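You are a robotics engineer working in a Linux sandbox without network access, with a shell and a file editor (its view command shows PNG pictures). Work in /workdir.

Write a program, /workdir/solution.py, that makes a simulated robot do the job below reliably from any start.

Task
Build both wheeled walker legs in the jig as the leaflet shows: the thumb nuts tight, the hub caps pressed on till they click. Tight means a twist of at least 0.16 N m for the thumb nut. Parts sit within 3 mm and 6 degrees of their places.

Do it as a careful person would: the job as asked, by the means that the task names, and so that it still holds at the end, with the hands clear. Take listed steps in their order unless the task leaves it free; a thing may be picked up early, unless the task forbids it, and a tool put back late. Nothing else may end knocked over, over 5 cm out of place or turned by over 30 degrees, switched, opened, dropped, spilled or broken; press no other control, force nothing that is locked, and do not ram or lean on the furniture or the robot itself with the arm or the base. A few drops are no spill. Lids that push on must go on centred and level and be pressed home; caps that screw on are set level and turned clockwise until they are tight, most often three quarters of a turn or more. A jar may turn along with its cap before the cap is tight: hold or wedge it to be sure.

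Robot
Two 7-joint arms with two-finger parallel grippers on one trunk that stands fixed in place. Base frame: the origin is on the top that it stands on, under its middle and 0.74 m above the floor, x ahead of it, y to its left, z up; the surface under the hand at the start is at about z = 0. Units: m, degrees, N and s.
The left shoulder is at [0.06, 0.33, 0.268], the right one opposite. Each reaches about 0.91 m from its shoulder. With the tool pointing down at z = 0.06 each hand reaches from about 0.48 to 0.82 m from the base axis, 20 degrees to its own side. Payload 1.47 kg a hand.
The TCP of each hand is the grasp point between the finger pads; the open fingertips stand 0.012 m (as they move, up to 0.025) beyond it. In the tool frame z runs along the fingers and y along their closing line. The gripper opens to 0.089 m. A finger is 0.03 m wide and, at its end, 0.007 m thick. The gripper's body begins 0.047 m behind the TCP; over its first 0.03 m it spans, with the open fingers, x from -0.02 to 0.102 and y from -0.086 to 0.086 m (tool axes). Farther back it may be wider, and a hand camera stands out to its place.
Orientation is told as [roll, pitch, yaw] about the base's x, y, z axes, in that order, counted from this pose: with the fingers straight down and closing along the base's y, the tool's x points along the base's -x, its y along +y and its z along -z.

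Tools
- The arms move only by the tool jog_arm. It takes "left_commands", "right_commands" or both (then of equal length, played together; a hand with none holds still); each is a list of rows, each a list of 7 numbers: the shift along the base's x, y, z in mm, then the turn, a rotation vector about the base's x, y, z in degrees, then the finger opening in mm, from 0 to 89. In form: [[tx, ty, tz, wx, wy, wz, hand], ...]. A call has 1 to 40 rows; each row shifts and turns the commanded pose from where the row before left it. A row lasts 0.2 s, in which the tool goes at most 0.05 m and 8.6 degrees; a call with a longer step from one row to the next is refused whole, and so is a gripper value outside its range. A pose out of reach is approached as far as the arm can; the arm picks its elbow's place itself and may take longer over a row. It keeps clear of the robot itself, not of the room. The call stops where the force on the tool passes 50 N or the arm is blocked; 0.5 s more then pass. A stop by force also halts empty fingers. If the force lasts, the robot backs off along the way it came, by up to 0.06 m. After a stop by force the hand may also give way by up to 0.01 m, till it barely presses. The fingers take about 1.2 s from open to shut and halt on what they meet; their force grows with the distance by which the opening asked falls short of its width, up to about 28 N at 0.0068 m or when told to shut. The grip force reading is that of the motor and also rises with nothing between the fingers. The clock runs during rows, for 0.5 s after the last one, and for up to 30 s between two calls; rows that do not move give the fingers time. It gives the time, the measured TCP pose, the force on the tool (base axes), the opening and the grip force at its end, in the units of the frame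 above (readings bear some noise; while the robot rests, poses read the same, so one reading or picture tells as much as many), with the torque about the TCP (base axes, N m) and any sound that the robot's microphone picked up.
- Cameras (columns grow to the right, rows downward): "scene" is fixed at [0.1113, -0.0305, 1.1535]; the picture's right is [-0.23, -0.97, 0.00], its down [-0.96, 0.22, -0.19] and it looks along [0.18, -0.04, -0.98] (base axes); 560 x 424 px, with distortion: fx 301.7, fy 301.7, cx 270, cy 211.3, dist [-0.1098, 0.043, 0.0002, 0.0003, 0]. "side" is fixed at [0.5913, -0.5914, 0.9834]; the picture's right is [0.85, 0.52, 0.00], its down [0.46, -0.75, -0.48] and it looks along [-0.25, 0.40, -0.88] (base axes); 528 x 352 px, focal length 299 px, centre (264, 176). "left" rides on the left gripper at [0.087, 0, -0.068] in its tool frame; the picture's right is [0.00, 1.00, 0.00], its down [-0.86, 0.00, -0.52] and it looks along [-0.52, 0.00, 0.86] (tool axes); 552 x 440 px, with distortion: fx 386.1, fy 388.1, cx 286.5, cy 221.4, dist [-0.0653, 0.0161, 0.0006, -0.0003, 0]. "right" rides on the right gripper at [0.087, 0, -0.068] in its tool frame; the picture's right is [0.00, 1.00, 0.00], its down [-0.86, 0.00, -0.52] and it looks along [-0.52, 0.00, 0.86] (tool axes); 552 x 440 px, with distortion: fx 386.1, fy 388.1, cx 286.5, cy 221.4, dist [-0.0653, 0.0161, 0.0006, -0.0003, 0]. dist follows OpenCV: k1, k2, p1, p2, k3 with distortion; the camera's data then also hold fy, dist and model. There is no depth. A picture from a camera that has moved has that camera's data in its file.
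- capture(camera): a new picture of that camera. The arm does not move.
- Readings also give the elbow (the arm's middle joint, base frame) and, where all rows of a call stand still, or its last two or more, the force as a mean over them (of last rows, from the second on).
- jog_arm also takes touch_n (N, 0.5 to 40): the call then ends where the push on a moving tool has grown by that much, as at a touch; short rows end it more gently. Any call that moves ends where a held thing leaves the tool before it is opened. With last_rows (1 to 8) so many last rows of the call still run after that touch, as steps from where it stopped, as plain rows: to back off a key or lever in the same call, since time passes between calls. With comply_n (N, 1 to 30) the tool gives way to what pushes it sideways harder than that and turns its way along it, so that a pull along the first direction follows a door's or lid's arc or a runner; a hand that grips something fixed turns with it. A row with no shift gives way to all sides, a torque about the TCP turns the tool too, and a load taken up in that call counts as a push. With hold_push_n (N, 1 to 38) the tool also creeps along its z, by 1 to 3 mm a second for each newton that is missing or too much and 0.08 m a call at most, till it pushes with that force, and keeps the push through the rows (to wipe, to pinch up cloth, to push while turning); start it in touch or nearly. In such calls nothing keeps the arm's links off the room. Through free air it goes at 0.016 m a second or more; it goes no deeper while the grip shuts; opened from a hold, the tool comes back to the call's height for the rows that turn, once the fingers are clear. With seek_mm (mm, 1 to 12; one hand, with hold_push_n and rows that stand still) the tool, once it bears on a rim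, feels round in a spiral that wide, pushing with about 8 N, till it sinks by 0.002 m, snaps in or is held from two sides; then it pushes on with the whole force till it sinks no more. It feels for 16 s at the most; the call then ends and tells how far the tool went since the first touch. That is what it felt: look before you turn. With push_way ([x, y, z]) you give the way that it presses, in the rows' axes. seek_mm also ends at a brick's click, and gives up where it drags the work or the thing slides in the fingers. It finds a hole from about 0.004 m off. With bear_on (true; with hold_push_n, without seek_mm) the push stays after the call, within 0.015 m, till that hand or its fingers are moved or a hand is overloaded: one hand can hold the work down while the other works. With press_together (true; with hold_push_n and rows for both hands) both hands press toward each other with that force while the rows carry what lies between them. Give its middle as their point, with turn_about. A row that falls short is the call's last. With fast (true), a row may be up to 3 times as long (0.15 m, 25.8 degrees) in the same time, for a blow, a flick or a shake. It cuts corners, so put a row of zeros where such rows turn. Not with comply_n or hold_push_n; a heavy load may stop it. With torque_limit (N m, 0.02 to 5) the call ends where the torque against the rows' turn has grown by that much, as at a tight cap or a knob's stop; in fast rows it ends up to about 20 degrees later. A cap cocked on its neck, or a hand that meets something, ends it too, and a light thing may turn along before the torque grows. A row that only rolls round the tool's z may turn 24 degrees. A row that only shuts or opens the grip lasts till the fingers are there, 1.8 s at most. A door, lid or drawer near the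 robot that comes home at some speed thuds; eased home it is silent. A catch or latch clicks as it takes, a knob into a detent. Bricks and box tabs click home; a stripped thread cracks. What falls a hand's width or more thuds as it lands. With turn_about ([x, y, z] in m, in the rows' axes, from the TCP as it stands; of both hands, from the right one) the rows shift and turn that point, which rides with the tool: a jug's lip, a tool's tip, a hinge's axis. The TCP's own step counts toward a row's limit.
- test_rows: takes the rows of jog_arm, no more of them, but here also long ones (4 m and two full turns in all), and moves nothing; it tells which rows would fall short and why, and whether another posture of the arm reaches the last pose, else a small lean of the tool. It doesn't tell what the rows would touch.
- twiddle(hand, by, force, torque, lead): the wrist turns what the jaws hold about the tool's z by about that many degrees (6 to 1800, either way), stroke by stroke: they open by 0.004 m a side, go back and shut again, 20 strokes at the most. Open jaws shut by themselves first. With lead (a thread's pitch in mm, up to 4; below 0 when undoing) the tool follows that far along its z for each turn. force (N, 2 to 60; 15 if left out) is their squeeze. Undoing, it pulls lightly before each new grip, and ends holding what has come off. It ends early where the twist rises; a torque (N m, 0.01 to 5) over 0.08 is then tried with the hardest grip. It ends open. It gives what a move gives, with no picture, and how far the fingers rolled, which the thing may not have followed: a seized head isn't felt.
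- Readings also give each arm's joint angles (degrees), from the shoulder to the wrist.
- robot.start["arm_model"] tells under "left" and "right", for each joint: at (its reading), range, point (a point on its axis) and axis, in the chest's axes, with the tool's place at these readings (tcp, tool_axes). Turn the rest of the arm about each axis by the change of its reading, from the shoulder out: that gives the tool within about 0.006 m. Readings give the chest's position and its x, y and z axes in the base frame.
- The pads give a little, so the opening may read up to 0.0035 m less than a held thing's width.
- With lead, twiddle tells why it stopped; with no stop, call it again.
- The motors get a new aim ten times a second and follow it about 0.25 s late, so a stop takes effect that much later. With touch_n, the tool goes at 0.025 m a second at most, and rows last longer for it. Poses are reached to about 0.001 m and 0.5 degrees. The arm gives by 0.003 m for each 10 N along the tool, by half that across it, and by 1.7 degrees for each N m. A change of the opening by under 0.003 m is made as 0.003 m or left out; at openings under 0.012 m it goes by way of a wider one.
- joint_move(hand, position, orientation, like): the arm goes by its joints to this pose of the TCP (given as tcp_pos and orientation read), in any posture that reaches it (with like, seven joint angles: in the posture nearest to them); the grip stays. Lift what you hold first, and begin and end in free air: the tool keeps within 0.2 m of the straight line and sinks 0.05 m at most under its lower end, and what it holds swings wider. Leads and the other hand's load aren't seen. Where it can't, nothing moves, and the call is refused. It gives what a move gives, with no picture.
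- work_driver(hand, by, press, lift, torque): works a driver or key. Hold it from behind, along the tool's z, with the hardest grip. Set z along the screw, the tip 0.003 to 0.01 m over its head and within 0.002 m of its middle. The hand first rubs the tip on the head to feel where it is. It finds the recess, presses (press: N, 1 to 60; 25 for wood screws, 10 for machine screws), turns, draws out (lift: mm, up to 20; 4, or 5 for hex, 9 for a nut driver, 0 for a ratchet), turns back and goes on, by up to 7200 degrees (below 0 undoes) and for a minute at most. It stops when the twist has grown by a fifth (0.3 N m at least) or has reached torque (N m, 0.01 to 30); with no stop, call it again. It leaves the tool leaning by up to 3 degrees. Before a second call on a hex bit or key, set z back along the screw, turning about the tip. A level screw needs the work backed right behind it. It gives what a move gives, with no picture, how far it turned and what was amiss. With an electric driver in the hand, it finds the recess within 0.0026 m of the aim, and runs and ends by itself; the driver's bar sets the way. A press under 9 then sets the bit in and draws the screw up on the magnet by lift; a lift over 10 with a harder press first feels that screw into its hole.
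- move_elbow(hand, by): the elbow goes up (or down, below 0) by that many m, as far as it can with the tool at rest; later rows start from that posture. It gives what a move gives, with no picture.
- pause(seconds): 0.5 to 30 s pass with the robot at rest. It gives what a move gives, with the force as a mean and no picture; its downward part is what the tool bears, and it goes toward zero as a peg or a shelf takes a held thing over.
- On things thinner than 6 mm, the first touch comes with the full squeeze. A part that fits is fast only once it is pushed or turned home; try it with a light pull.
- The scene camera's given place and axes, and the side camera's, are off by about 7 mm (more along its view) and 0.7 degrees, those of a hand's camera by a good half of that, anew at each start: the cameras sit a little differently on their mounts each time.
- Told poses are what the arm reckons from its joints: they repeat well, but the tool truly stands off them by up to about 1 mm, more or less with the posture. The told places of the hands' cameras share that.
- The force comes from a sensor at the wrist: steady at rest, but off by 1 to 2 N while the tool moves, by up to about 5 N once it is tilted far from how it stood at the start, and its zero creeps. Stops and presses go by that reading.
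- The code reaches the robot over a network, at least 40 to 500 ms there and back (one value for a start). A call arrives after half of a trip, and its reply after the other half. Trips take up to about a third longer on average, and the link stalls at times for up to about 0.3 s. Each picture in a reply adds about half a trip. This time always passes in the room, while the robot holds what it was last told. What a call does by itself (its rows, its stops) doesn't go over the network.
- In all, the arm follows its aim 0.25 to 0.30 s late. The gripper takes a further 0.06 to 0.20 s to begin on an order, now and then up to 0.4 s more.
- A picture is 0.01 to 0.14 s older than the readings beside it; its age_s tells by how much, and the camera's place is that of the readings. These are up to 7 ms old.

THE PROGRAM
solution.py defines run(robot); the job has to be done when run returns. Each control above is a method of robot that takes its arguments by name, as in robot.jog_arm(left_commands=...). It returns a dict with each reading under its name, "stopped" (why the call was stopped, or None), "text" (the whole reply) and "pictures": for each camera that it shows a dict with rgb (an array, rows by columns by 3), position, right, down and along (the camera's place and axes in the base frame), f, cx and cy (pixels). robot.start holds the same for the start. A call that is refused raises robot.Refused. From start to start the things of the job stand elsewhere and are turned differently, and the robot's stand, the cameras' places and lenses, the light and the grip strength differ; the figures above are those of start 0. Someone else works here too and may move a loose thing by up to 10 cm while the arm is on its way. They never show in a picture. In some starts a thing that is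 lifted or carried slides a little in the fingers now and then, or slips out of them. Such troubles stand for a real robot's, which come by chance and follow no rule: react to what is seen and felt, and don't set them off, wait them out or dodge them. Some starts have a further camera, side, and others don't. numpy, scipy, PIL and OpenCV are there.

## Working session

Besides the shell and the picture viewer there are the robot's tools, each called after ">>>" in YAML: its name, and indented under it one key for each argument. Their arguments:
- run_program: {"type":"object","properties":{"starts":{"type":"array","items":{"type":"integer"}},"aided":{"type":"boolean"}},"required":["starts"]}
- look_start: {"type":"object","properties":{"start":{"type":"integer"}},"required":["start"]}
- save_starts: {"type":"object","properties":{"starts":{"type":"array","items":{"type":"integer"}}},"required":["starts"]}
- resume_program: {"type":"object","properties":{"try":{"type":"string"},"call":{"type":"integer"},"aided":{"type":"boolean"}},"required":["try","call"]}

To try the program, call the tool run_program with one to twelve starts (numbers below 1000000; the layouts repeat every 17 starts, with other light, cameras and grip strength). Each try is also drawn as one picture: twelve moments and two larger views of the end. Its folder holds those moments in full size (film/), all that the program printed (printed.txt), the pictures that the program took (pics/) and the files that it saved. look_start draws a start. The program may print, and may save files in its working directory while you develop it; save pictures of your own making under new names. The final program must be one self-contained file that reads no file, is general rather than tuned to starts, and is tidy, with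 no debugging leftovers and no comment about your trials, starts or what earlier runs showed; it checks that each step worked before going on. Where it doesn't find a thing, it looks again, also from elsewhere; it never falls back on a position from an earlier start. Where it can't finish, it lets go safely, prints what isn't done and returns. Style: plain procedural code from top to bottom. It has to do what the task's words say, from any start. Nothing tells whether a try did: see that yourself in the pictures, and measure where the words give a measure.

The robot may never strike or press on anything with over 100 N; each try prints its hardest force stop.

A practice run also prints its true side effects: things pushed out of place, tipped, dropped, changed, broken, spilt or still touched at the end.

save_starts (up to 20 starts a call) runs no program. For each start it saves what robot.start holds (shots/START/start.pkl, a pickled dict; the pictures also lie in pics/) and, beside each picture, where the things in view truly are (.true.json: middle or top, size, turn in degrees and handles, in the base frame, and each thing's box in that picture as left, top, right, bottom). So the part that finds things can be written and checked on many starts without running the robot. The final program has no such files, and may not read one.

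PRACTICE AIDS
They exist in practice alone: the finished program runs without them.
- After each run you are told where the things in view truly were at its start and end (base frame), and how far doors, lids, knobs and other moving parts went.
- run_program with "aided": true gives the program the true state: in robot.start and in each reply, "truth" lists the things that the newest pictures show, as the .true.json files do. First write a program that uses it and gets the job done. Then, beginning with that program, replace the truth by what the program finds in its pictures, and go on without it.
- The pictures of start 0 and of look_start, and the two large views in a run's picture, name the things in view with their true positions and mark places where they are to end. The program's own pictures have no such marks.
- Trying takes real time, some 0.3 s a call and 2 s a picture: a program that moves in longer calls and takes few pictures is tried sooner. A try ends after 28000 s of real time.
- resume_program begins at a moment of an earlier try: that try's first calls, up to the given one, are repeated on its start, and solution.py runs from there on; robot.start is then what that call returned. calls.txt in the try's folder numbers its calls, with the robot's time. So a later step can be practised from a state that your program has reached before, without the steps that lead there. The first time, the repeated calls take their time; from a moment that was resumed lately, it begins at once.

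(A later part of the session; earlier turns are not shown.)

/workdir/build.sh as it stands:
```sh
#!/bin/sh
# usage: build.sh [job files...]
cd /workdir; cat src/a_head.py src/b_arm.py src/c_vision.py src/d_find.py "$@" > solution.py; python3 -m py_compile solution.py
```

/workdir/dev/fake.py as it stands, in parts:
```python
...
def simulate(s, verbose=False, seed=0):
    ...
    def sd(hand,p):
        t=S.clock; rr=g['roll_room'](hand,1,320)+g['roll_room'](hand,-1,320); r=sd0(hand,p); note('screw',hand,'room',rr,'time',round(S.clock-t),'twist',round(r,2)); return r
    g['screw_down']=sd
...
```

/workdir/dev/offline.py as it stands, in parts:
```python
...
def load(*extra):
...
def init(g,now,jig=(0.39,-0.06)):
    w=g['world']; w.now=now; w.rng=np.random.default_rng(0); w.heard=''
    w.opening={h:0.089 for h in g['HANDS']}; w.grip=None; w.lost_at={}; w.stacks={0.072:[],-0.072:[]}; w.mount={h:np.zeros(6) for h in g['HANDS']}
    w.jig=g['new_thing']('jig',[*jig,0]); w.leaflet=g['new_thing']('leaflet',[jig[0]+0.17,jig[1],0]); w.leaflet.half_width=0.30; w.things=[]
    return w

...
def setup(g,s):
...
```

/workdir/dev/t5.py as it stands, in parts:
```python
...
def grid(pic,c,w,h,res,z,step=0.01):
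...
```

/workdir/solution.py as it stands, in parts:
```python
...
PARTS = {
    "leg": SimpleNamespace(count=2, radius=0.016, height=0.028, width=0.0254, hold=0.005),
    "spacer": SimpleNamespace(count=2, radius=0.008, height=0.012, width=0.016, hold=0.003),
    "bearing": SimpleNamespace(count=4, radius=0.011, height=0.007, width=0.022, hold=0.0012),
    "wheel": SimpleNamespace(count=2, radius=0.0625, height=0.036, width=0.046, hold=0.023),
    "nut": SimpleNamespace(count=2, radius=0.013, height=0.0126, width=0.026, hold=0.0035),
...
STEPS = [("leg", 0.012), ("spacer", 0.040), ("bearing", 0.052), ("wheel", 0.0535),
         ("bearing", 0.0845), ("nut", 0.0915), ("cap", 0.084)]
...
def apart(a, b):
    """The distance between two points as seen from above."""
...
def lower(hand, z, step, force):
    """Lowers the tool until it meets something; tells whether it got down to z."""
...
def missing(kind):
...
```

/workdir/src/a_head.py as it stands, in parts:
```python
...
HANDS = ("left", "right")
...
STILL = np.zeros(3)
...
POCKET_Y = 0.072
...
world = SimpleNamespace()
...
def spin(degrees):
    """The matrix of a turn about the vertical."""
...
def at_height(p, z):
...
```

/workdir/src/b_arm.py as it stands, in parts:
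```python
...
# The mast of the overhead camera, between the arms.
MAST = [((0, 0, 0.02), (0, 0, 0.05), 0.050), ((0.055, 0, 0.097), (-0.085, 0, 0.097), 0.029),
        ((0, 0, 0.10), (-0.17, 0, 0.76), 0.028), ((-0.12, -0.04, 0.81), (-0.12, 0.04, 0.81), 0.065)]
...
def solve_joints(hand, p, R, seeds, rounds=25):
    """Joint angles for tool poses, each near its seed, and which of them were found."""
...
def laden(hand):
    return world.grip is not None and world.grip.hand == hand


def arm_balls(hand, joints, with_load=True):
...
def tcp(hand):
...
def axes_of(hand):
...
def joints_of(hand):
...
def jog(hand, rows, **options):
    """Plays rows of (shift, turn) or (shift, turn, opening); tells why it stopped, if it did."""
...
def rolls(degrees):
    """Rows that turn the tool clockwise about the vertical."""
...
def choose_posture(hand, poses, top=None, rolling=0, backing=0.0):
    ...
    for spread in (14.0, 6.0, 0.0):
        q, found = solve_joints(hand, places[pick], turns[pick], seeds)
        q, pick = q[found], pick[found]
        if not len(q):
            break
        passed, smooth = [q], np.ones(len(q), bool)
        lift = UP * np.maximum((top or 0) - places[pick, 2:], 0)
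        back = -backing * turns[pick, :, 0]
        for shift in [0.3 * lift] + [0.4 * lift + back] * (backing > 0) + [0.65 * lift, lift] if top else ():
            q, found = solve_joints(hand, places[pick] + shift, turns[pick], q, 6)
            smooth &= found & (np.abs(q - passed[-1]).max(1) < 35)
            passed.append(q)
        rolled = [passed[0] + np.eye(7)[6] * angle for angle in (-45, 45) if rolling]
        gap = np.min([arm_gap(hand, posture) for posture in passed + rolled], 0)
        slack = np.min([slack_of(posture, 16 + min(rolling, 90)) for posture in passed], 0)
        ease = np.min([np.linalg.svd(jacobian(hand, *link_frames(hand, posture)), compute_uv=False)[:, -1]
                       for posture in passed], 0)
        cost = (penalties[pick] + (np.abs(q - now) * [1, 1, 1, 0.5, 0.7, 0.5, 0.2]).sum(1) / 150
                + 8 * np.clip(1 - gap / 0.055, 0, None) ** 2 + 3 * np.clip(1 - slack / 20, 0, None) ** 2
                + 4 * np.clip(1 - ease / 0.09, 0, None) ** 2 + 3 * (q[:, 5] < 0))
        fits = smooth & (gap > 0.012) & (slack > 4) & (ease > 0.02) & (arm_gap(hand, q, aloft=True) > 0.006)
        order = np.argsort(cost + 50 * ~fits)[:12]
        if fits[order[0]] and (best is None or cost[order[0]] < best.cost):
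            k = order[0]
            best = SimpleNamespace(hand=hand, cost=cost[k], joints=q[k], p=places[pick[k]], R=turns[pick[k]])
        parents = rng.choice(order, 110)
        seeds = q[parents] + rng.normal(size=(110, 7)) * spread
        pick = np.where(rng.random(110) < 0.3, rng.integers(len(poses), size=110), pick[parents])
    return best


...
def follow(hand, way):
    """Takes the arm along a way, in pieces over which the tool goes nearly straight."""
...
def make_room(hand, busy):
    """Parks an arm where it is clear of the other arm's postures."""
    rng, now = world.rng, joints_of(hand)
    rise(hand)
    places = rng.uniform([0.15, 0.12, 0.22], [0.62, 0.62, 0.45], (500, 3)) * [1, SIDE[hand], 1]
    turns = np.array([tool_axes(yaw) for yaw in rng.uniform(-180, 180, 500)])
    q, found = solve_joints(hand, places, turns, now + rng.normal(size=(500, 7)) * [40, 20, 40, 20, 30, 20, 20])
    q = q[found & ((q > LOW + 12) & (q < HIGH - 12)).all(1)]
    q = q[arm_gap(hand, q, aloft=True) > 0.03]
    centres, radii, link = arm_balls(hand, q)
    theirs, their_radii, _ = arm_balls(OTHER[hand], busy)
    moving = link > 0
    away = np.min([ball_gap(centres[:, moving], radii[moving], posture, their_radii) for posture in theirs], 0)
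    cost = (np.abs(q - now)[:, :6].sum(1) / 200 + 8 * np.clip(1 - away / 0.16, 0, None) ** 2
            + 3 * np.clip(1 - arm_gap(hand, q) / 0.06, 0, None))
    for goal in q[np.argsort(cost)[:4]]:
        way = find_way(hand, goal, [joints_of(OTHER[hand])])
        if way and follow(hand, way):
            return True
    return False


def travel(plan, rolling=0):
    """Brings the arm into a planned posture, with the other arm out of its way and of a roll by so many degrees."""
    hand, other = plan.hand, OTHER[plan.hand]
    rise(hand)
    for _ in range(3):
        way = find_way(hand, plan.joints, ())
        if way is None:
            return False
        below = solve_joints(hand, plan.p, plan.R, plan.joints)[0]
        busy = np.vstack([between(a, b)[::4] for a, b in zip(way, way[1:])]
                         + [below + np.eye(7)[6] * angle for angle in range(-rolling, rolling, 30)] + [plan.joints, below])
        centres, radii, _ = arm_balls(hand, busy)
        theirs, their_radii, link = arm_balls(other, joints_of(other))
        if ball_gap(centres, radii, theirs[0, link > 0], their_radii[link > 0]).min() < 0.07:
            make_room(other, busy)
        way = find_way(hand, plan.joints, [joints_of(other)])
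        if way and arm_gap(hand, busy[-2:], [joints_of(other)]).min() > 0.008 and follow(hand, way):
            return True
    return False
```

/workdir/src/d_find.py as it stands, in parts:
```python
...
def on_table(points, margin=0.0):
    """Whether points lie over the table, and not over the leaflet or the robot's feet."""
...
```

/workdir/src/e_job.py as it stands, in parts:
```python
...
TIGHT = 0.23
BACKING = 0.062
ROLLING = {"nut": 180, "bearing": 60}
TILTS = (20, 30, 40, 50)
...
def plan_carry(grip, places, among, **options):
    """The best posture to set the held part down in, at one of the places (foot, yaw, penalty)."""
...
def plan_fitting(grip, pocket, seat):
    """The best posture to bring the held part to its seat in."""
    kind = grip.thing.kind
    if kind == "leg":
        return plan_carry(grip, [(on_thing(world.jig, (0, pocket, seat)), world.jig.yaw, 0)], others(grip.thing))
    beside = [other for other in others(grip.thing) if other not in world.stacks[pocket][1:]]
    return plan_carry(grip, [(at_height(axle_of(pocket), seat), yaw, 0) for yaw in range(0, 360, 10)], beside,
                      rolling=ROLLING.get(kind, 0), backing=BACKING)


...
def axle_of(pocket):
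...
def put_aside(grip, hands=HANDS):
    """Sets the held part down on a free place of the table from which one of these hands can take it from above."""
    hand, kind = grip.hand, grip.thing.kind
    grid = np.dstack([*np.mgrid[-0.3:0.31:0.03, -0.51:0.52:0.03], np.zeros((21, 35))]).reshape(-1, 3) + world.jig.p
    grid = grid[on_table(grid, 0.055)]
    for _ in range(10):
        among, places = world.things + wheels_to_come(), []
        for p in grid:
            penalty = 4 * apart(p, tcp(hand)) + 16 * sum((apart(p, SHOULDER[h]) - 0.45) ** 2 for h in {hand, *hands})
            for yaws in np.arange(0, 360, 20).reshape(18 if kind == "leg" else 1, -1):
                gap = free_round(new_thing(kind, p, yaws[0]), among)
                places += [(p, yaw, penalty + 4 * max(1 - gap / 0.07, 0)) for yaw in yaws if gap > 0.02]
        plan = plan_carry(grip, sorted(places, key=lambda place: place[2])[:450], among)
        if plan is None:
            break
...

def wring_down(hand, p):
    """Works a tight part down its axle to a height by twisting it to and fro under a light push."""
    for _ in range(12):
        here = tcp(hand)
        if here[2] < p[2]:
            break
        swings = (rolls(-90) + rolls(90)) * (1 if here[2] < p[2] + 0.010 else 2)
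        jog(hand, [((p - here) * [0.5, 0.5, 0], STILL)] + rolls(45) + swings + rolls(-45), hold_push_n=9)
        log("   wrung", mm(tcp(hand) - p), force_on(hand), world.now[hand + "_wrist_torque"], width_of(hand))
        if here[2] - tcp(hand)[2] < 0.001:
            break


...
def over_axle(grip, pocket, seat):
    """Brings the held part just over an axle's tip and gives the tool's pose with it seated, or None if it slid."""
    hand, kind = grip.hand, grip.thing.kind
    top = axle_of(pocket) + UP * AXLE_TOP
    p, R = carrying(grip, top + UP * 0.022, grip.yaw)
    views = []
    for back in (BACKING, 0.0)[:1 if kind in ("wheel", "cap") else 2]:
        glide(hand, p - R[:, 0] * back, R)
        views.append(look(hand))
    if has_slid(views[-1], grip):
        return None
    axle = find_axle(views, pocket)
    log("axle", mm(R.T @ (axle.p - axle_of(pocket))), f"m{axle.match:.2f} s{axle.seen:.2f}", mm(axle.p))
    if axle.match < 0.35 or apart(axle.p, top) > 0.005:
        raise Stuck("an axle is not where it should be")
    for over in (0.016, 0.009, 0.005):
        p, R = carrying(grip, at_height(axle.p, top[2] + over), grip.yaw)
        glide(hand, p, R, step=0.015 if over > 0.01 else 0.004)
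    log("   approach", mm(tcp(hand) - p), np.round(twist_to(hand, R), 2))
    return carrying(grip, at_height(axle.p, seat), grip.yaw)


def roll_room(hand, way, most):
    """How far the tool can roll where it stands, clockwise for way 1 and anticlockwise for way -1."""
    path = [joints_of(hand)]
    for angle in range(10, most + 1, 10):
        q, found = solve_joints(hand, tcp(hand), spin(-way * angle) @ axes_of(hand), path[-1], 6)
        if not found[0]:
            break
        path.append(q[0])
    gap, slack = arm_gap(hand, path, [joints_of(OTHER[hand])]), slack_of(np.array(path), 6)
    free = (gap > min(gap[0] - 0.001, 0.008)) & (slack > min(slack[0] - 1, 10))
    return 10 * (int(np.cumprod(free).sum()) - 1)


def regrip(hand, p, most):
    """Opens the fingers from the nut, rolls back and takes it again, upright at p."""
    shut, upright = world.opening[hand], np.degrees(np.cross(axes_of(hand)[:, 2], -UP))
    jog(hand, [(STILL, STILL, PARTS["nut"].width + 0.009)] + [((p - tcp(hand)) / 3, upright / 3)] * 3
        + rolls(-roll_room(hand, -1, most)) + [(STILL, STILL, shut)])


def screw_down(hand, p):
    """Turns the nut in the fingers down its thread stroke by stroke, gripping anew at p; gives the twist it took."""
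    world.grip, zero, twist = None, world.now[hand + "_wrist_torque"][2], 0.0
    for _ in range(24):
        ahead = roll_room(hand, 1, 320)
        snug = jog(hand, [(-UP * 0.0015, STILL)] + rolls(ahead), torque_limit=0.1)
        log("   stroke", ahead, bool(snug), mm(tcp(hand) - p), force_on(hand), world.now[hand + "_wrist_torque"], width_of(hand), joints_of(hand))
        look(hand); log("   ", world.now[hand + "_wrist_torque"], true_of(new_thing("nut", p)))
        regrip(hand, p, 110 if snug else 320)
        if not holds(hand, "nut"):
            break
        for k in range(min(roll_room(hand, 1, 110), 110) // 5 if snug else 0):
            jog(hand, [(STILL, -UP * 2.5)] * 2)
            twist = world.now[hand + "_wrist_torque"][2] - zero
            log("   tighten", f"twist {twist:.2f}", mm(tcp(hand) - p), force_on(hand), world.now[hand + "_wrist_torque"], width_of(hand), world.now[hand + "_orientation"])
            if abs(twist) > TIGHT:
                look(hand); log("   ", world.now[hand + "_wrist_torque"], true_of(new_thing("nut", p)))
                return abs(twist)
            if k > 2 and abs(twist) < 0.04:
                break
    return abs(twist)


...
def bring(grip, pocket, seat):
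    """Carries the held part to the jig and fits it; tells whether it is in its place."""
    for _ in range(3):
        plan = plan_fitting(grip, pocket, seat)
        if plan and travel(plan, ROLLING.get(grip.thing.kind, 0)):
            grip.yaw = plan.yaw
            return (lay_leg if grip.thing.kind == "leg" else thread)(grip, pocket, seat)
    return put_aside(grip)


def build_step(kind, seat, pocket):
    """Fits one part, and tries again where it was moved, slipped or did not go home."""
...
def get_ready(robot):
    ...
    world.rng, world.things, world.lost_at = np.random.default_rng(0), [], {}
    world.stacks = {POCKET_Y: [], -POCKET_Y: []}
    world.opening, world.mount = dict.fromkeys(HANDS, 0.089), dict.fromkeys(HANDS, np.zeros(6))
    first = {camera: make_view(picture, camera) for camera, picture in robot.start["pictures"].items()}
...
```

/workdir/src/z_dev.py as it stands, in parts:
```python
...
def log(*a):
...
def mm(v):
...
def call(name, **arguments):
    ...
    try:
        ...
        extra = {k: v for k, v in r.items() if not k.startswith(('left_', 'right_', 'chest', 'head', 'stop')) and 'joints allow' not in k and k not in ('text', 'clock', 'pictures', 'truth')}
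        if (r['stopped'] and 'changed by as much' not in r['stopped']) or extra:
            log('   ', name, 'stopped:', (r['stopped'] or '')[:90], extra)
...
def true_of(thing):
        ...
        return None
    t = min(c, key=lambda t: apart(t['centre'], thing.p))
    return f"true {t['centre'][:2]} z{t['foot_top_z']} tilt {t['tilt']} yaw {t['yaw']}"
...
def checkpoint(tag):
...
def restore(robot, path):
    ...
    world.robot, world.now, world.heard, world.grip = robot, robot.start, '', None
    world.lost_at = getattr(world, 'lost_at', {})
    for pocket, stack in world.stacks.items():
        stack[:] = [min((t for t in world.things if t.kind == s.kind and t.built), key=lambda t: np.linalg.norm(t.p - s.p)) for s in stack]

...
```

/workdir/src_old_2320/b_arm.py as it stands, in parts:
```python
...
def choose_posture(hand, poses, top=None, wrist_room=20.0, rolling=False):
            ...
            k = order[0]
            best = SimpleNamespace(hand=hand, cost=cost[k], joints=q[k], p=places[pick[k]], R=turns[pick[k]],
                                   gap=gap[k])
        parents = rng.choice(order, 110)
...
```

```bash
cd /workdir && python3 - <<'E'
s=open('src/b_arm.py').read()
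a="""MAST = [((0, 0, 0.02), (0, 0, 0.05), 0.050), ((0.055, 0, 0.097), (-0.085, 0, 0.097), 0.029),"""
assert a in s
s=s.replace(a,"""MAST = [((0, 0, 0.02), (0, 0, 0.05), 0.050), ((0.01, 0, 0.097), (-0.085, 0, 0.097), 0.034),
        ((0.03, -0.014, 0.098), (0.064, -0.014, 0.098), 0.011), ((0.03, 0.014, 0.098), (0.064, 0.014, 0.098), 0.011),""")
open('src/b_arm.py','w').write(s)
s=open('dev/offline.py').read()
s=s.replace("""    return w

def getview""","""    if s%17==0 and sum(t.kind=='bearing' for t in w.things)<4:
        b=[t for t in w.things if t.kind=='board' and t.p[1]>0][0]; w.things.append(g['new_thing']('bearing',max((g['on_thing'](b,(k*0.058,0,0.02)) for k in (-1,1)),key=lambda p:p[1])))
    if sum(t.kind=='board' for t in w.things)<2:
        b=[t for t in w.things if t.kind=='board'][0]; P=[t.p for t in w.things if t.kind in('bearing','spacer') and g['apart'](t.p,b.p)>0.1]
        d=P[0]-P[1]; w.things.append(g['new_thing']('board',np.mean(P,0)*[1,1,0],np.degrees(np.arctan2(d[1],d[0]))))
    return w

def getview""")
open('dev/offline.py','w').write(s)
E
cd dev && time python3 fake.py 0 10 && SEED=1 python3 fake.py 10 7
```

```text
--- 0 seed 0: done clock 755 cpu 18 mingap 0.031 flips 0
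   nut+0.07 screw right room 330 time 91 twist 0.25
   nut-0.07 screw right room 350 time 88 twist 0.24
--- 10 seed 0: STUCK bearing-0.07 neither hand can bring a bearing to its place clock 223 cpu 7 mingap 0.020 flips 0

--- 10 seed 1: STUCK bearing-0.07 neither hand can bring a bearing to its place clock 230 cpu 7 mingap 0.020 flips 0

--- 7 seed 1: done clock 755 cpu 18 mingap 0.008 flips 0
   leg-0.07 take right leg [ 0.217 -0.04   0.   ] tilt 0 cost 12.6 opening 0.0299
   nut+0.07 screw right room 310 time 87 twist 0.24
   nut-0.07 screw left room 270 time 92 twist 0.25
real	0m18.454s
user	0m25.155s
sys	0m0.361s
```

```bash
cd /workdir/dev && cat > t26.py <<'E'
from offline import *
g=load('d_find.py','e_job.py'); w=setup(g,10)
M=g['MAST_BALLS']
for z,op in ((0.068,0.029),(0.079,0.035),(0.099,0.059),(0.118,0.039)):
  out=[]
  for yaw in range(-180,180,15):
    R=g['tool_axes'](yaw); b=g['gripper_balls'](op); c=b[:,:3]@R.T+[0.124,0.018,z]
    d=np.linalg.norm(c[:,None]-M[:,:3],axis=2)-M[:,3]-b[:,3:]
    out.append(f"{yaw}:{d.min()*1000:.0f}")
  print(z,' '.join(out))
for hand in g['HANDS']:
  for back in (0,0.062):
   for roll in (0,60):
    for yaw in (0,90,180,270):
        p=g['choose_posture'](hand,[(np.array([0.124,0.018,0.079]),g['tool_axes'](y),0) for y in range(yaw-40,yaw+41,10)],top=0.185,rolling=roll,backing=back)
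        print(hand,back,roll,yaw,p and (round(p.cost,1),p.joints.round(),g['arm_gap'](hand,p.joints)))
E
python3 t26.py
```

```text
0.068 -180:31 -165:33 -150:25 -135:17 -120:10 -105:4 -90:1 -75:2 -60:5 -45:9 -30:16 -15:9 0:-7 15:-7 30:8 45:17 60:10 75:4 90:1 105:2 120:5 135:9 150:16 165:23
0.079 -180:32 -165:33 -150:27 -135:18 -120:10 -105:4 -90:1 -75:2 -60:7 -45:10 -30:16 -15:11 0:-4 15:-4 30:11 45:18 60:10 75:4 90:1 105:2 120:7 135:10 150:16 165:24
0.099 -180:33 -165:37 -150:28 -135:19 -120:11 -105:5 -90:5 -75:5 -60:8 -45:13 -30:17 -15:15 0:1 15:1 30:15 45:19 60:11 75:5 90:5 105:5 120:8 135:13 150:17 165:24
0.118 -180:34 -165:34 -150:28 -135:23 -120:20 -105:19 -90:21 -75:20 -60:19 -45:21 -30:25 -15:18 0:5 15:5 30:20 45:23 60:20 75:19 90:21 105:20 120:19 135:21 150:25 165:30
left 0 0 0 (np.float64(3.1), array([ 82., -27.,  -3., 150.,  -2.,  57., -60.]), array([0.048]))
left 0 0 90 (np.float64(4.7), array([ 82., -27.,  -4., 150.,  -2.,  57., -50.]), array([0.063]))
left 0 0 180 (np.float64(1.5), array([ 82., -27.,  -4., 150.,  -2.,  57., 100.]), array([0.066]))
left 0 0 270 (np.float64(4.9), array([ 83., -27.,  -4., 150.,  -2.,  57., 130.]), array([0.07]))
left 0 60 0 None
left 0 60 90 None
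left 0 60 180 None
left 0 60 270 None
left 0.062 0 0 (np.float64(3.1), array([ 82., -27.,  -4., 150.,  -2.,  57., -60.]), array([0.048]))
left 0.062 0 90 (np.float64(4.7), array([ 82., -27.,  -4., 150.,  -2.,  57., -50.]), array([0.063]))
left 0.062 0 180 None
left 0.062 0 270 None
left 0.062 60 0 None
left 0.062 60 90 None
left 0.062 60 180 None
left 0.062 60 270 None
right 0 0 0 (np.float64(3.1), array([  94.,  -20.,  -13.,  144.,   -5.,   56., -136.]), array([0.048]))
right 0 0 90 (np.float64(5.2), array([ 106.,  -22.,  -25.,  144.,  -11.,   56., -141.]), array([0.063]))
right 0 0 180 (np.float64(1.5), array([ 93., -20., -13., 144.,  -5.,  56.,  64.]), array([0.066]))
right 0 0 270 (np.float64(4.9), array([ 93., -20., -13., 144.,  -5.,  56.,  34.]), array([0.07]))
right 0 60 0 None
right 0 60 90 None
right 0 60 180 None
right 0 60 270 None
right 0.062 0 0 (np.float64(3.3), array([  94.,  -20.,  -13.,  144.,   -6.,   56., -136.]), array([0.048]))
right 0.062 0 90 (np.float64(5.8), array([ 139.,  -34.,  -54.,  142.,  -31.,   63., -125.]), array([0.056]))
right 0.062 0 180 None
right 0.062 0 270 None
right 0.062 60 0 None
right 0.062 60 90 None
right 0.062 60 180 None
right 0.062 60 270 None
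```

```bash
cd /workdir && python3 - <<'E'
def rep(a,b):
    global s
    assert s.count(a)==1, (s.count(a),a)
    s=s.replace(a,b)
s=open('src/b_arm.py').read()
rep("for angle in (-45, 45) if rolling]","for angle in (-30, 30) if rolling]")
rep("p=places[pick[k]], R=turns[pick[k]])","p=places[pick[k]], R=turns[pick[k]],\n                                   backing=backing)")
open('src/b_arm.py','w').write(s)
s=open('src/e_job.py').read()
rep("""    return plan_carry(grip, [(at_height(axle_of(pocket), seat), yaw, 0) for yaw in range(0, 360, 10)], beside,
                      rolling=ROLLING.get(kind, 0), backing=BACKING)
""","""    for backing, penalty in ((0.062, 0), (0.028, 6)):
        places = [(at_height(axle_of(pocket), seat), yaw, penalty) for yaw in range(0, 360, 10)]
        plan = plan_carry(grip, places, beside, rolling=ROLLING.get(kind, 0), backing=backing)
        if plan:
            return plan
    return None
""")
rep("BACKING = 0.062\n","")
rep("for back in (BACKING, 0.0)","for back in (grip.backing, 0.0)")
rep("            grip.yaw = plan.yaw\n","            grip.yaw, grip.backing = plan.yaw, plan.backing\n")
a=s.index('def roll_room('); b=s.index('def regrip(')
rr=s[a:b]; s=s[:a]+s[b:]
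rep("def wring_down(hand, p):",rr+"def wring_down(hand, p):")
rep("""        swings = (rolls(-90) + rolls(90)) * (1 if here[2] < p[2] + 0.010 else 2)
        jog(hand, [((p - here) * [0.5, 0.5, 0], STILL)] + rolls(45) + swings + rolls(-45), hold_push_n=9)
""","""        ahead, back = (min(roll_room(hand, way, 50, at_height(here, p[2])), 45) for way in (1, -1))
        swings = (rolls(-ahead - back) + rolls(ahead + back)) * (1 if here[2] < p[2] + 0.010 else 2)
        jog(hand, [((p - here) * [0.5, 0.5, 0], STILL)] + rolls(ahead) + swings + rolls(-ahead), hold_push_n=9)
""")
rep("""def roll_room(hand, way, most):
    \"\"\"How far the tool can roll where it stands, clockwise for way 1 and anticlockwise for way -1.\"\"\"
    path = [joints_of(hand)]
    for angle in range(10, most + 1, 10):
        q, found = solve_joints(hand, tcp(hand), spin(-way * angle) @ axes_of(hand), path[-1], 6)
        if not found[0]:
            break
        path.append(q[0])
""","""def roll_room(hand, way, most, p):
    \"\"\"How far the tool can roll at a place close by, clockwise for way 1 and anticlockwise for way -1.\"\"\"
    path = list(solve_joints(hand, p, axes_of(hand), joints_of(hand))[0])
    for angle in range(10, most + 1, 10):
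        q, found = solve_joints(hand, p, spin(-way * angle) @ axes_of(hand), path[-1], 6)
        if not found[0]:
            break
        path.append(q[0])
""")
rep("roll_room(hand, -1, most))","roll_room(hand, -1, most, p))")
rep("roll_room(hand, 1, 320)","roll_room(hand, 1, 320, p)")
rep("min(roll_room(hand, 1, 110), 110) // 5","roll_room(hand, 1, 110, p) // 5")
open('src/e_job.py','w').write(s)
s=open('dev/fake.py').read()
rep("g['roll_room'](hand,1,320)+g['roll_room'](hand,-1,320)","g['roll_room'](hand,1,320,p)+g['roll_room'](hand,-1,320,p)")
open('dev/fake.py','w').write(s)
E
cd dev && time python3 fake.py 2 10 && SEED=1 python3 fake.py 10 4
```

```text
--- 2 seed 0: done clock 758 cpu 18 mingap 0.009 flips 0
   nut+0.07 screw left room 310 time 87 twist 0.24
   nut-0.07 screw right room 300 time 90 twist 0.24
--- 10 seed 0: STUCK bearing-0.07 neither hand can bring a bearing to its place clock 223 cpu 8 mingap 0.020 flips 0

--- 10 seed 1: STUCK bearing-0.07 neither hand can bring a bearing to its place clock 230 cpu 8 mingap 0.020 flips 0

--- 4 seed 1: done clock 761 cpu 20 mingap 0.008 flips 0
   nut+0.07 screw left room 310 time 87 twist 0.24
   nut-0.07 screw right room 280 time 93 twist 0.26
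real	0m18.702s
user	0m26.062s
sys	0m0.347s
```

```bash
cd /workdir/dev && cat > t26.py <<'E'
from offline import *
g=load('d_find.py','e_job.py'); w=setup(g,10)
w.opening=dict(left=0.035,right=0.035)
M=g['MAST_BALLS']
for hand,q0 in (('right',[93., -20., -13., 144.,  -5.,  56.,  64.]),('left',[ 82., -27.,  -4., 150.,  -2.,  57., 100.])):
  for z,b in ((0.079,0),(0.11,0),(0.121,0.028),(0.148,0),(0.185,0)):
    q,ok=g['solve_joints'](hand,np.array([0.124-b,0.018,z]),g['tool_axes'](180),q0)
    print(hand,z,ok,q.round(),[round(float(g['arm_gap'](hand,q+np.eye(7)[6]*a)[0]),3) for a in (-30,0,30)])
  for back in (0,0.028):
   for roll in (0,60):
        p=g['choose_posture'](hand,[(np.array([0.124,0.018,0.079]),g['tool_axes'](y),0) for y in range(0,360,10)],top=0.185,rolling=roll,backing=back)
        print(hand,back,roll,p and (round(p.cost,1),p.joints.round(),g['arm_gap'](hand,p.joints)))
E
python3 t26.py
```

```text
right 0.079 [ True] [[ 91.  -6. -12. 152.  -2.  34.  81.]] [0.027, 0.032, 0.016]
right 0.11 [ True] [[ 91. -11. -11. 150.  -3.  41.  82.]] [0.028, 0.035, 0.025]
right 0.121 [ True] [[ 92. -13.  -8. 150.  -3.  43.  86.]] [0.005, 0.008, -0.0]
right 0.148 [ True] [[ 90. -16. -11. 147.  -4.  49.  83.]] [0.037, 0.043, 0.035]
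right 0.185 [ True] [[ 90. -20. -10. 144.  -4.  56.  83.]] [0.064, 0.065, 0.063]
right 0 0 (np.float64(1.9), array([ 93., -20., -13., 144.,  -5.,  56.,  74.]), array([0.064]))
right 0 60 (np.float64(3.9), array([ 92., -20., -12., 144.,  -5.,  56.,  74.]), array([0.064]))
right 0.028 0 (np.float64(3.6), array([  93.,  -20.,  -13.,  144.,   -5.,   56., -136.]), array([0.048]))
right 0.028 60 None
left 0.079 [ True] [[ 86. -13.  -8. 159.  -3.  34.  81.]] [0.016, 0.032, 0.027]
left 0.11 [ True] [[ 86. -18.  -8. 157.  -4.  41.  81.]] [0.025, 0.035, 0.028]
left 0.121 [ True] [[ 88. -21.  -5. 157.  -2.  44.  85.]] [-0.0, 0.008, 0.005]
left 0.148 [ True] [[ 86. -24.  -8. 154.  -4.  50.  82.]] [0.035, 0.043, 0.037]
left 0.185 [ True] [[ 86. -27.  -7. 150.  -4.  57.  82.]] [0.063, 0.065, 0.064]
left 0 0 (np.float64(1.8), array([ 82., -27.,  -4., 150.,  -2.,  57.,  90.]), array([0.064]))
left 0 60 (np.float64(3.9), array([ 53., -30.,  23., 150.,  13.,  58.,  77.]), array([0.064]))
left 0.028 0 (np.float64(3.6), array([ 79., -27.,  -1., 150.,  -0.,  57., -61.]), array([0.048]))
left 0.028 60 None
```

```bash
cd /workdir && sed -i 's/\[0.4 \* lift + back\]/[0.68 * lift + back]/' src/b_arm.py && cd dev && python3 fake.py 13 10 && SEED=1 LEAF=1 python3 fake.py
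```

```text
--- 13 seed 0: done clock 800 cpu 28 mingap 0.021 flips 1
   nut+0.07 screw right room 320 time 86 twist 0.26
   nut-0.07 take left nut [0.087 0.221 0.   ] tilt 40 cost 11.0 opening 0.039
   nut-0.07 put aside nut [39.0, 180.0, 0.0] foot [39.0, 180.0, -12.0]
   nut-0.07 find_way failed right 
   nut-0.07 travel failed right (array([-151.,  -80.,  -73.,  106.,  -76.,  104.,  108.]), array([0.039, 0.18 , 0.028]))
   nut-0.07 no way
   nut-0.07 screw right room 350 time 86 twist 0.26
--- 10 seed 0: done clock 873 cpu 46 mingap 0.008 flips 2
   bearing-0.07 take left bearing [0.315 0.471 0.02 ] tilt 0 cost 19.3 opening 0.034999999999999996
   wheel+0.07 take left cap [-0.002  0.232  0.   ] tilt 40 cost 7.5 opening 0.059
   wheel+0.07 put aside cap [-61.0, 210.0, 0.0] foot [-61.0, 210.0, -12.0]
   wheel-0.07 find_way failed left 
   wheel-0.07 travel failed left (array([-134.,   32., -149.,  149.,   18.,   60.,  -77.]), array([0.124, 0.018, 0.099]))
   nut+0.07 screw right room 170 time 115 twist 0.23
   nut-0.07 screw right room 250 time 92 twist 0.24
   cap-0.07 find_way failed left 
   cap-0.07 travel failed left (array([-161.,  -81.,  -70.,  118.,  -72.,  103.,  100.]), array([ 0.049, -0.124,  0.031]))
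   cap-0.07 no way
   cap-0.07 find_way failed left 
   cap-0.07 travel failed left (array([-161.,  -80.,  -70.,  118.,  -72.,  102.,  100.]), array([ 0.049, -0.124,  0.031]))
   cap-0.07 no way
   cap-0.07 find_way failed left 
   cap-0.07 travel failed left (array([-161.,  -80.,  -71.,  118.,  -71.,  102.,   30.]), array([ 0.049, -0.124,  0.031]))
   cap-0.07 no way
--- 0 seed 1: done clock 759 cpu 21 mingap 0.008 flips 0
    leaflet look [array([-0.08,  0.01,  0.33]), array([-0.07, -0.29,  0.4 ])] 5.9998435647210115
   nut+0.07 screw left room 270 time 92 twist 0.25
   nut-0.07 screw right room 330 time 86 twist 0.24
--- 1 seed 1: done clock 744 cpu 20 mingap 0.031 flips 0
    leaflet look [array([-0.07, -0.02,  0.41]), array([-0.04, -0.37,  0.35])] 3.8413947595230304
   nut+0.07 screw right room 310 time 87 twist 0.24
   nut-0.07 screw right room 320 time 87 twist 0.25
--- 2 seed 1: done clock 760 cpu 20 mingap 0.008 flips 0
    leaflet look [array([-0.08,  0.01,  0.33]), array([-0.16, -0.31,  0.37])] 5.565593707784137
   nut+0.07 screw left room 310 time 87 twist 0.24
   nut-0.07 screw right room 280 time 96 twist 0.23
--- 3 seed 1: done clock 762 cpu 20 mingap 0.029 flips 1
    leaflet look [array([-0.07, -0.02,  0.41]), array([-0.  , -0.31,  0.35])] 3.5307539653029103
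   nut+0.07 screw left room 330 time 86 twist 0.26
   nut-0.07 screw right room 340 time 88 twist 0.25
--- 4 seed 1: done clock 760 cpu 25 mingap 0.008 flips 0
    leaflet look [array([-0.1 , -0.01,  0.4 ]), array([-0.02, -0.34,  0.4 ])] 5.940995221528673
   nut+0.07 screw right room 350 time 88 twist 0.25
   nut-0.07 screw right room 280 time 89 twist 0.26
--- 5 seed 1: done clock 807 cpu 26 mingap 0.022 flips 1
    leaflet look [array([-0.07, -0.02,  0.41]), array([ 0.09, -0.46,  0.28])] 3.8065836250046097
   wheel+0.07 put aside nut [429.0, -220.0, 0.0] foot [429.0, -220.0, -12.0]
   nut+0.07 screw right room 310 time 87 twist 0.24
   nut-0.07 screw left room 310 time 90 twist 0.25
--- 6 seed 1: done clock 816 cpu 27 mingap 0.008 flips 1
    leaflet look [array([-0.08,  0.01,  0.33]), array([ 0.  , -0.43,  0.26])] 9.707054326782862
   wheel+0.07 put aside nut [249.0, 100.0, 0.0] foot [249.0, 100.0, -12.0]
   nut+0.07 screw right room 340 time 88 twist 0.25
   nut-0.07 screw right room 250 time 89 twist 0.25
--- 7 seed 1: done clock 785 cpu 26 mingap 0.009 flips 0
    leaflet look [array([-0.07, -0.02,  0.41]), array([ 0.05, -0.34,  0.26])] 3.7323046633183097
   leg-0.07 take right leg [ 0.217 -0.04   0.   ] tilt 0 cost 12.2 opening 0.0299
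   nut+0.07 screw left room 170 time 109 twist 0.24
   nut-0.07 screw right room 340 time 91 twist 0.25
--- 8 seed 1: done clock 754 cpu 26 mingap 0.031 flips 0
    leaflet look [array([-0.07, -0.02,  0.41]), array([-0.02, -0.47,  0.33])] 3.5000106836948417
   nut+0.07 screw left room 320 time 91 twist 0.25
   nut-0.07 screw right room 340 time 91 twist 0.25
--- 9 seed 1: done clock 804 cpu 29 mingap 0.031 flips 1
    leaflet look [array([-0.07, -0.02,  0.41]), array([ 0.01, -0.42,  0.34])] 3.847495161926955
   wheel+0.07 put aside nut [279.0, 200.0, 0.0] foot [279.0, 200.0, -12.0]
   nut+0.07 screw right room 310 time 89 twist 0.24
   nut-0.07 screw left room 300 time 94 twist 0.25
--- 10 seed 1: done clock 889 cpu 61 mingap 0.007 flips 2
    leaflet look [array([-0.07, -0.02,  0.41]), array([ 0.1 , -0.28,  0.35])] 3.713070530788218
   bearing-0.07 take left bearing [0.315 0.471 0.02 ] tilt 0 cost 17.2 opening 0.034999999999999996
   wheel+0.07 take left cap [-0.002  0.232  0.   ] tilt 40 cost 6.5 opening 0.059
   wheel+0.07 put aside cap [-61.0, 150.0, 0.0] foot [-61.0, 150.0, -12.0]
   wheel-0.07 take left wheel [0.121 0.452 0.   ] tilt 0 cost 17.1 opening 0.059
   wheel-0.07 find_way failed left 
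   wheel-0.07 travel failed left (array([-138.,   33., -146.,  149.,   20.,   60.,  -79.]), array([0.124, 0.018, 0.099]))
   nut+0.07 screw right room 170 time 115 twist 0.23
   nut-0.07 screw right room 250 time 92 twist 0.24
   cap+0.07 find_way failed right 
   cap+0.07 travel failed right (array([-144.,  -74.,  -76.,  110.,  -70.,   97.,   -1.]), array([-0.061,  0.15 ,  0.031]))
   cap+0.07 no way
--- 11 seed 1: done clock 769 cpu 34 mingap 0.031 flips 1
    leaflet look [array([-0.07, -0.02,  0.41]), array([ 0.05, -0.5 ,  0.31])] 3.6349929067208477
   nut+0.07 screw left room 330 time 86 twist 0.26
   nut-0.07 screw right room 340 time 86 twist 0.26
--- 12 seed 1: done clock 769 cpu 27 mingap 0.008 flips 0
    leaflet look [array([-0.08,  0.01,  0.33]), array([-0.07, -0.29,  0.4 ])] 6.1082287468245555
   nut+0.07 screw right room 330 time 87 twist 0.25
   nut-0.07 screw right room 270 time 99 twist 0.25
--- 13 seed 1: STUCK nut-0.07 a nut could not be fitted clock 602 cpu 70 mingap 0.028 flips 1
    leaflet look [array([-0.1 , -0.01,  0.37]), array([-0.  , -0.45,  0.35])] 3.7815882081038277
   nut+0.07 screw right room 330 time 87 twist 0.23
   nut-0.07 take left nut [0.087 0.221 0.   ] tilt 40 cost 10.2 opening 0.039
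   nut-0.07 put aside nut [39.0, 150.0, 0.0] foot [39.0, 150.0, -12.0]
   nut-0.07 find_way failed right 
   nut-0.07 travel failed right (array([-157.,  -76.,  -74.,  113.,  -71.,   99.,  119.]), array([0.039, 0.15 , 0.028]))
   nut-0.07 no way
   nut-0.07 find_way failed right 
   nut-0.07 travel failed right (array([-157.,  -77.,  -74.,  113.,  -71.,  100.,  119.]), array([0.039, 0.15 , 0.028]))
   nut-0.07 no way
   nut-0.07 find_way failed right 
   nut-0.07 travel failed right (array([-157.,  -76.,  -74.,  113.,  -71.,   99.,  109.]), array([0.039, 0.15 , 0.028]))
   nut-0.07 no way
   nut-0.07 find_way failed right 
   nut-0.07 travel failed right (array([-157.,  -76.,  -74.,  113.,  -71.,   99.,  109.]), array([0.039, 0.15 , 0.028]))
   nut-0.07 no way
   nut-0.07 find_way failed right 
   nut-0.07 travel failed right (array([-158.,  -73.,  -75.,  113.,  -69.,   96.,  108.]), array([0.039, 0.15 , 0.028]))
   nut-0.07 no way
   nut-0.07 find_way failed right 
   nut-0.07 travel failed right (array([-157.,  -76.,  -74.,  113.,  -71.,   99.,  109.]), array([0.039, 0.15 , 0.028]))
   nut-0.07 no way
   nut-0.07 find_way failed right 
   nut-0.07 travel failed right (array([-157.,  -77.,  -74.,  113.,  -71.,   99.,  119.]), array([0.039, 0.15 , 0.028]))
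   nut-0.07 no way
   nut-0.07 find_way failed right 
   nut-0.07 travel failed right (array([-157.,  -76.,  -74.,  113.,  -71.,   99.,  109.]), array([0.039, 0.15 , 0.028]))
   nut-0.07 no way
   nut-0.07 find_way failed right 
   nut-0.07 travel failed right (array([-157.,  -76.,  -74.,  113.,  -71.,   99.,  109.]), array([0.039, 0.15 , 0.028]))
   nut-0.07 no way
--- 14 seed 1: done clock 807 cpu 31 mingap 0.008 flips 0
    leaflet look [array([-0.1 , -0.01,  0.37]), array([ 0.15, -0.34,  0.25])] 5.116168930582451
   nut+0.07 screw left room 170 time 112 twist 0.26
   nut-0.07 screw right room 210 time 108 twist 0.25
--- 15 seed 1: done clock 759 cpu 30 mingap 0.008 flips 0
    leaflet look [array([-0.08,  0.01,  0.33]), array([-0.04, -0.27,  0.3 ])] 6.714558939096204
   nut+0.07 screw left room 320 time 91 twist 0.25
   nut-0.07 screw right room 280 time 93 twist 0.24
--- 16 seed 1: done clock 756 cpu 30 mingap 0.031 flips 1
    leaflet look [array([-0.07, -0.02,  0.41]), array([-0.  , -0.45,  0.33])] 3.4789122541451984
   nut+0.07 screw right room 310 time 89 twist 0.24
   nut-0.07 screw right room 350 time 86 twist 0.26
```

```bash
cd /workdir && python3 - <<'E'
def rep(a,b):
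    global s
    assert s.count(a)==1, (s.count(a),a)
    s=s.replace(a,b)
s=open('src/b_arm.py').read()
rep("""+ 3 * (q[:, 5] < 0))
""","""+ 3 * (q[:, 5] < 0) + (q[:, 2] / 80) ** 2)
""")
rep("""        order = np.argsort(cost + 50 * ~fits)[:12]
""","""        for barred in world.barred[hand]:
            fits &= np.abs(q - barred)[:, :5].max(1) > 30
        order = np.argsort(cost + 50 * ~fits)[:12]
""")
rep("""        if way is None:
            return False
        below""","""        if way is None:
            break
        below""")
rep("""and follow(hand, way):
            return True
    return False

""" if False else """> 0.008 and follow(hand, way):
            return True
    return False
""","""> 0.008 and follow(hand, way):
            return True
    world.barred[hand].append(plan.joints)
    return False
""")
open('src/b_arm.py','w').write(s)
s=open('src/e_job.py').read()
rep("    grid = grid[on_table(grid, 0.055)]\n","    grid = grid[on_table(grid, 0.055) & (grid[:, 0] > 0.16)]\n")
rep("""    for _ in range(10):
        plan, takers""","""    world.barred = {hand: [] for hand in HANDS}
    for _ in range(12):
        plan, takers""")
rep("    world.stacks = {POCKET_Y: [], -POCKET_Y: []}\n","    world.stacks, world.barred = {POCKET_Y: [], -POCKET_Y: []}, {hand: [] for hand in HANDS}\n")
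open('src/e_job.py','w').write(s)
s=open('dev/offline.py').read()
rep("w.lost_at={};","w.lost_at={}; w.barred={'left':[],'right':[]};")
open('dev/offline.py','w').write(s)
E
cd dev && for k in 0 1 2; do SEED=$k python3 fake.py 13 10; done | grep -v screw
```

```text
--- 13 seed 0: done clock 794 cpu 34 mingap 0.029 flips 1
   nut-0.07 take right nut [0.087 0.221 0.   ] tilt 50 cost 11.6 opening 0.039
   nut-0.07 put aside nut [249.0, 240.0, 0.0] foot [249.0, 240.0, -12.0]
--- 10 seed 0: done clock 871 cpu 42 mingap 0.008 flips 2
   bearing-0.07 take left bearing [0.315 0.471 0.02 ] tilt 0 cost 17.2 opening 0.034999999999999996
   wheel+0.07 take left cap [-0.002  0.232  0.   ] tilt 50 cost 7.6 opening 0.059
   wheel+0.07 put aside cap [269.0, -120.0, 0.0] foot [269.0, -120.0, -12.0]
--- 13 seed 1: done clock 783 cpu 34 mingap 0.028 flips 1
   nut-0.07 take right nut [0.087 0.221 0.   ] tilt 50 cost 11.8 opening 0.039
   nut-0.07 put aside nut [189.0, 180.0, 0.0] foot [189.0, 180.0, -12.0]
--- 10 seed 1: done clock 878 cpu 39 mingap 0.008 flips 2
   bearing-0.07 take left bearing [0.315 0.471 0.02 ] tilt 0 cost 18.8 opening 0.034999999999999996
   wheel+0.07 take left cap [-0.002  0.232  0.   ] tilt 40 cost 6.9 opening 0.059
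   wheel+0.07 put aside cap [329.0, -150.0, 0.0] foot [329.0, -150.0, -12.0]
--- 13 seed 2: done clock 788 cpu 38 mingap 0.009 flips 1
   nut-0.07 take left nut [0.087 0.221 0.   ] tilt 50 cost 11.3 opening 0.039
   nut-0.07 put aside nut [189.0, 270.0, 0.0] foot [189.0, 270.0, -12.0]
--- 10 seed 2: done clock 882 cpu 39 mingap 0.008 flips 2
   bearing-0.07 take left bearing [0.315 0.471 0.02 ] tilt 0 cost 18.8 opening 0.034999999999999996
   wheel+0.07 take left cap [-0.002  0.232  0.   ] tilt 40 cost 6.8 opening 0.059
   wheel+0.07 put aside cap [209.0, -120.0, 0.0] foot [209.0, -120.0, -12.0]
   wheel-0.07 take left wheel [0.121 0.452 0.   ] tilt 0 cost 16.1 opening 0.059
   bearing-0.07 take right bearing [ 0.205 -0.373  0.02 ] tilt 0 cost 18.7 opening 0.034999999999999996
```

```bash
cd /workdir && cat > src/x_test.py <<'E'
RESUME, FIRST, LAST = None, 0, 14

def run(robot):
    import traceback
    print('wall start', time.strftime('%H:%M:%S'))
    try:
        if RESUME:
            restore(robot, RESUME)
        else:
            get_ready(robot)
            log('mounts', {h: (mm(m[:3]), np.degrees(m[3:])) for h, m in world.mount.items()}, 'jig', mm(world.jig.p), world.jig.yaw, 'leaflet', vars(world.leaflet), {k: missing(k) for k in PARTS})
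            checkpoint('0')
        todo = [(kind, seat, pocket) for kind, seat in STEPS for pocket in (POCKET_Y, -POCKET_Y)]
        for k in range(FIRST, LAST):
            log('=====', k, todo[k])
            build_step(*todo[k])
            checkpoint(str(k + 1))
        log('ALL DONE')
    except Stuck as why:
        log('STUCK', why)
    except Exception:
        log('CRASH', traceback.format_exc())
    print('wall end', time.strftime('%H:%M:%S'), 'cpu', time.process_time())
E
python3 - <<'E'
s=open('/workdir/src/z_dev.py').read()
s=s.replace("t = min(c, key=lambda t: apart(t['centre'], thing.p))","t = min(c, key=lambda t: apart(t['centre'], thing.p) + 0.2 * abs(t['foot_top_z'][0] - thing.p[2]))")
s=s.replace("    world.lost_at = getattr(world, 'lost_at', {})\n","    world.lost_at = getattr(world, 'lost_at', {})\n    world.barred = {h: [] for h in HANDS}\n")
s=s.replace("""        if (r['stopped'] and""","""        if any(word in r['text'].lower() for word in ('click', 'crack', 'thud', 'sound', 'heard')):
            log('    SOUND', [line for line in r['text'].splitlines() if any(word in line.lower() for word in ('click', 'crack', 'thud', 'sound', 'heard'))])
        if (r['stopped'] and""")
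open('/workdir/src/z_dev.py','w').write(s)
E
./build.sh src/e_job.py src/z_dev.py src/x_test.py; python3 -m pyflakes solution.py 2>&1 | head; df -h /workdir | tail -1; du -sh runs
```

```text
python3.13: No module named pyflakes
/dev/vda        252G  2.0G   80G   3% /
511M	runs
```

```bash
cd /workdir && cat > dev/names.py <<'E'
import sys, ast, builtins, symtable
src=open(sys.argv[1]).read(); top=symtable.symtable(src,'s','exec')
defined={s.get_name() for s in top.get_symbols() if s.is_assigned() or s.is_imported() or s.is_namespace()}|set(dir(builtins))
used=set()
def walk(t):
    for s in t.get_symbols():
        if s.is_global() and s.is_referenced():
            used.add(s.get_name())
            if s.get_name() not in defined: print('undefined',s.get_name(),'in',t.get_name())
        if t.get_type()=='function' and s.is_local() and not s.is_referenced() and not s.get_name().startswith(('_','.')) and not any(s.get_name() in [x.get_name() for x in c.get_symbols()] for c in t.get_children()): print('unused local',s.get_name(),'in',t.get_name())
    for c in t.get_children(): walk(c)
walk(top)
print('unused globals',[s.get_name() for s in top.get_symbols() if s.get_name() not in used and not s.is_referenced()])
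print('long lines',[i+1 for i,l in enumerate(src.splitlines()) if len(l)>120][:40])
E
python3 dev/names.py solution.py
```

```text
unused local axes in jacobian
unused local rolling in choose_posture
unused local centres in make_room
unused local radii in make_room
unused local their_radii in make_room
unused local moving in make_room
unused local y0 in box
unused local y1 in box
unused local z0 in box
unused local z1 in box
unused local inner in block
unused local sign in block
unused local a in block
unused local b in block
unused local sphere in robot_mask
unused local x in scene
unused local placed in scene
unused local tint in ring_probes
unused local scale in ring_probes
unused local tint in border_probes
unused local scale in border_probes
unused local s in border_probes
unused local log in spot
unused local plain in spot
unused local area in find_jig
unused local kind in loose
unused local poses in best_plan
unused local options in best_plan
unused local z in calibrate
unused local yaw in calibrate
unused local placed in scene
unused local view in find_leaflet
unused local thing in others
unused local tilts in grasp_poses
unused local at in scene
unused local axes in scene
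unused local penalty in plan_fitting
unused local penalty in put_aside
unused local gap in put_aside
unused local seat in next_plan
unused local pocket in restore
unused globals ['os', 'run']
long lines [236, 329, 533, 985, 1003, 1011, 1185, 1200, 1353, 1369, 1383, 1406, 1446, 1454, 1474, 1530, 1616, 1618, 1630, 1678, 1692]
```

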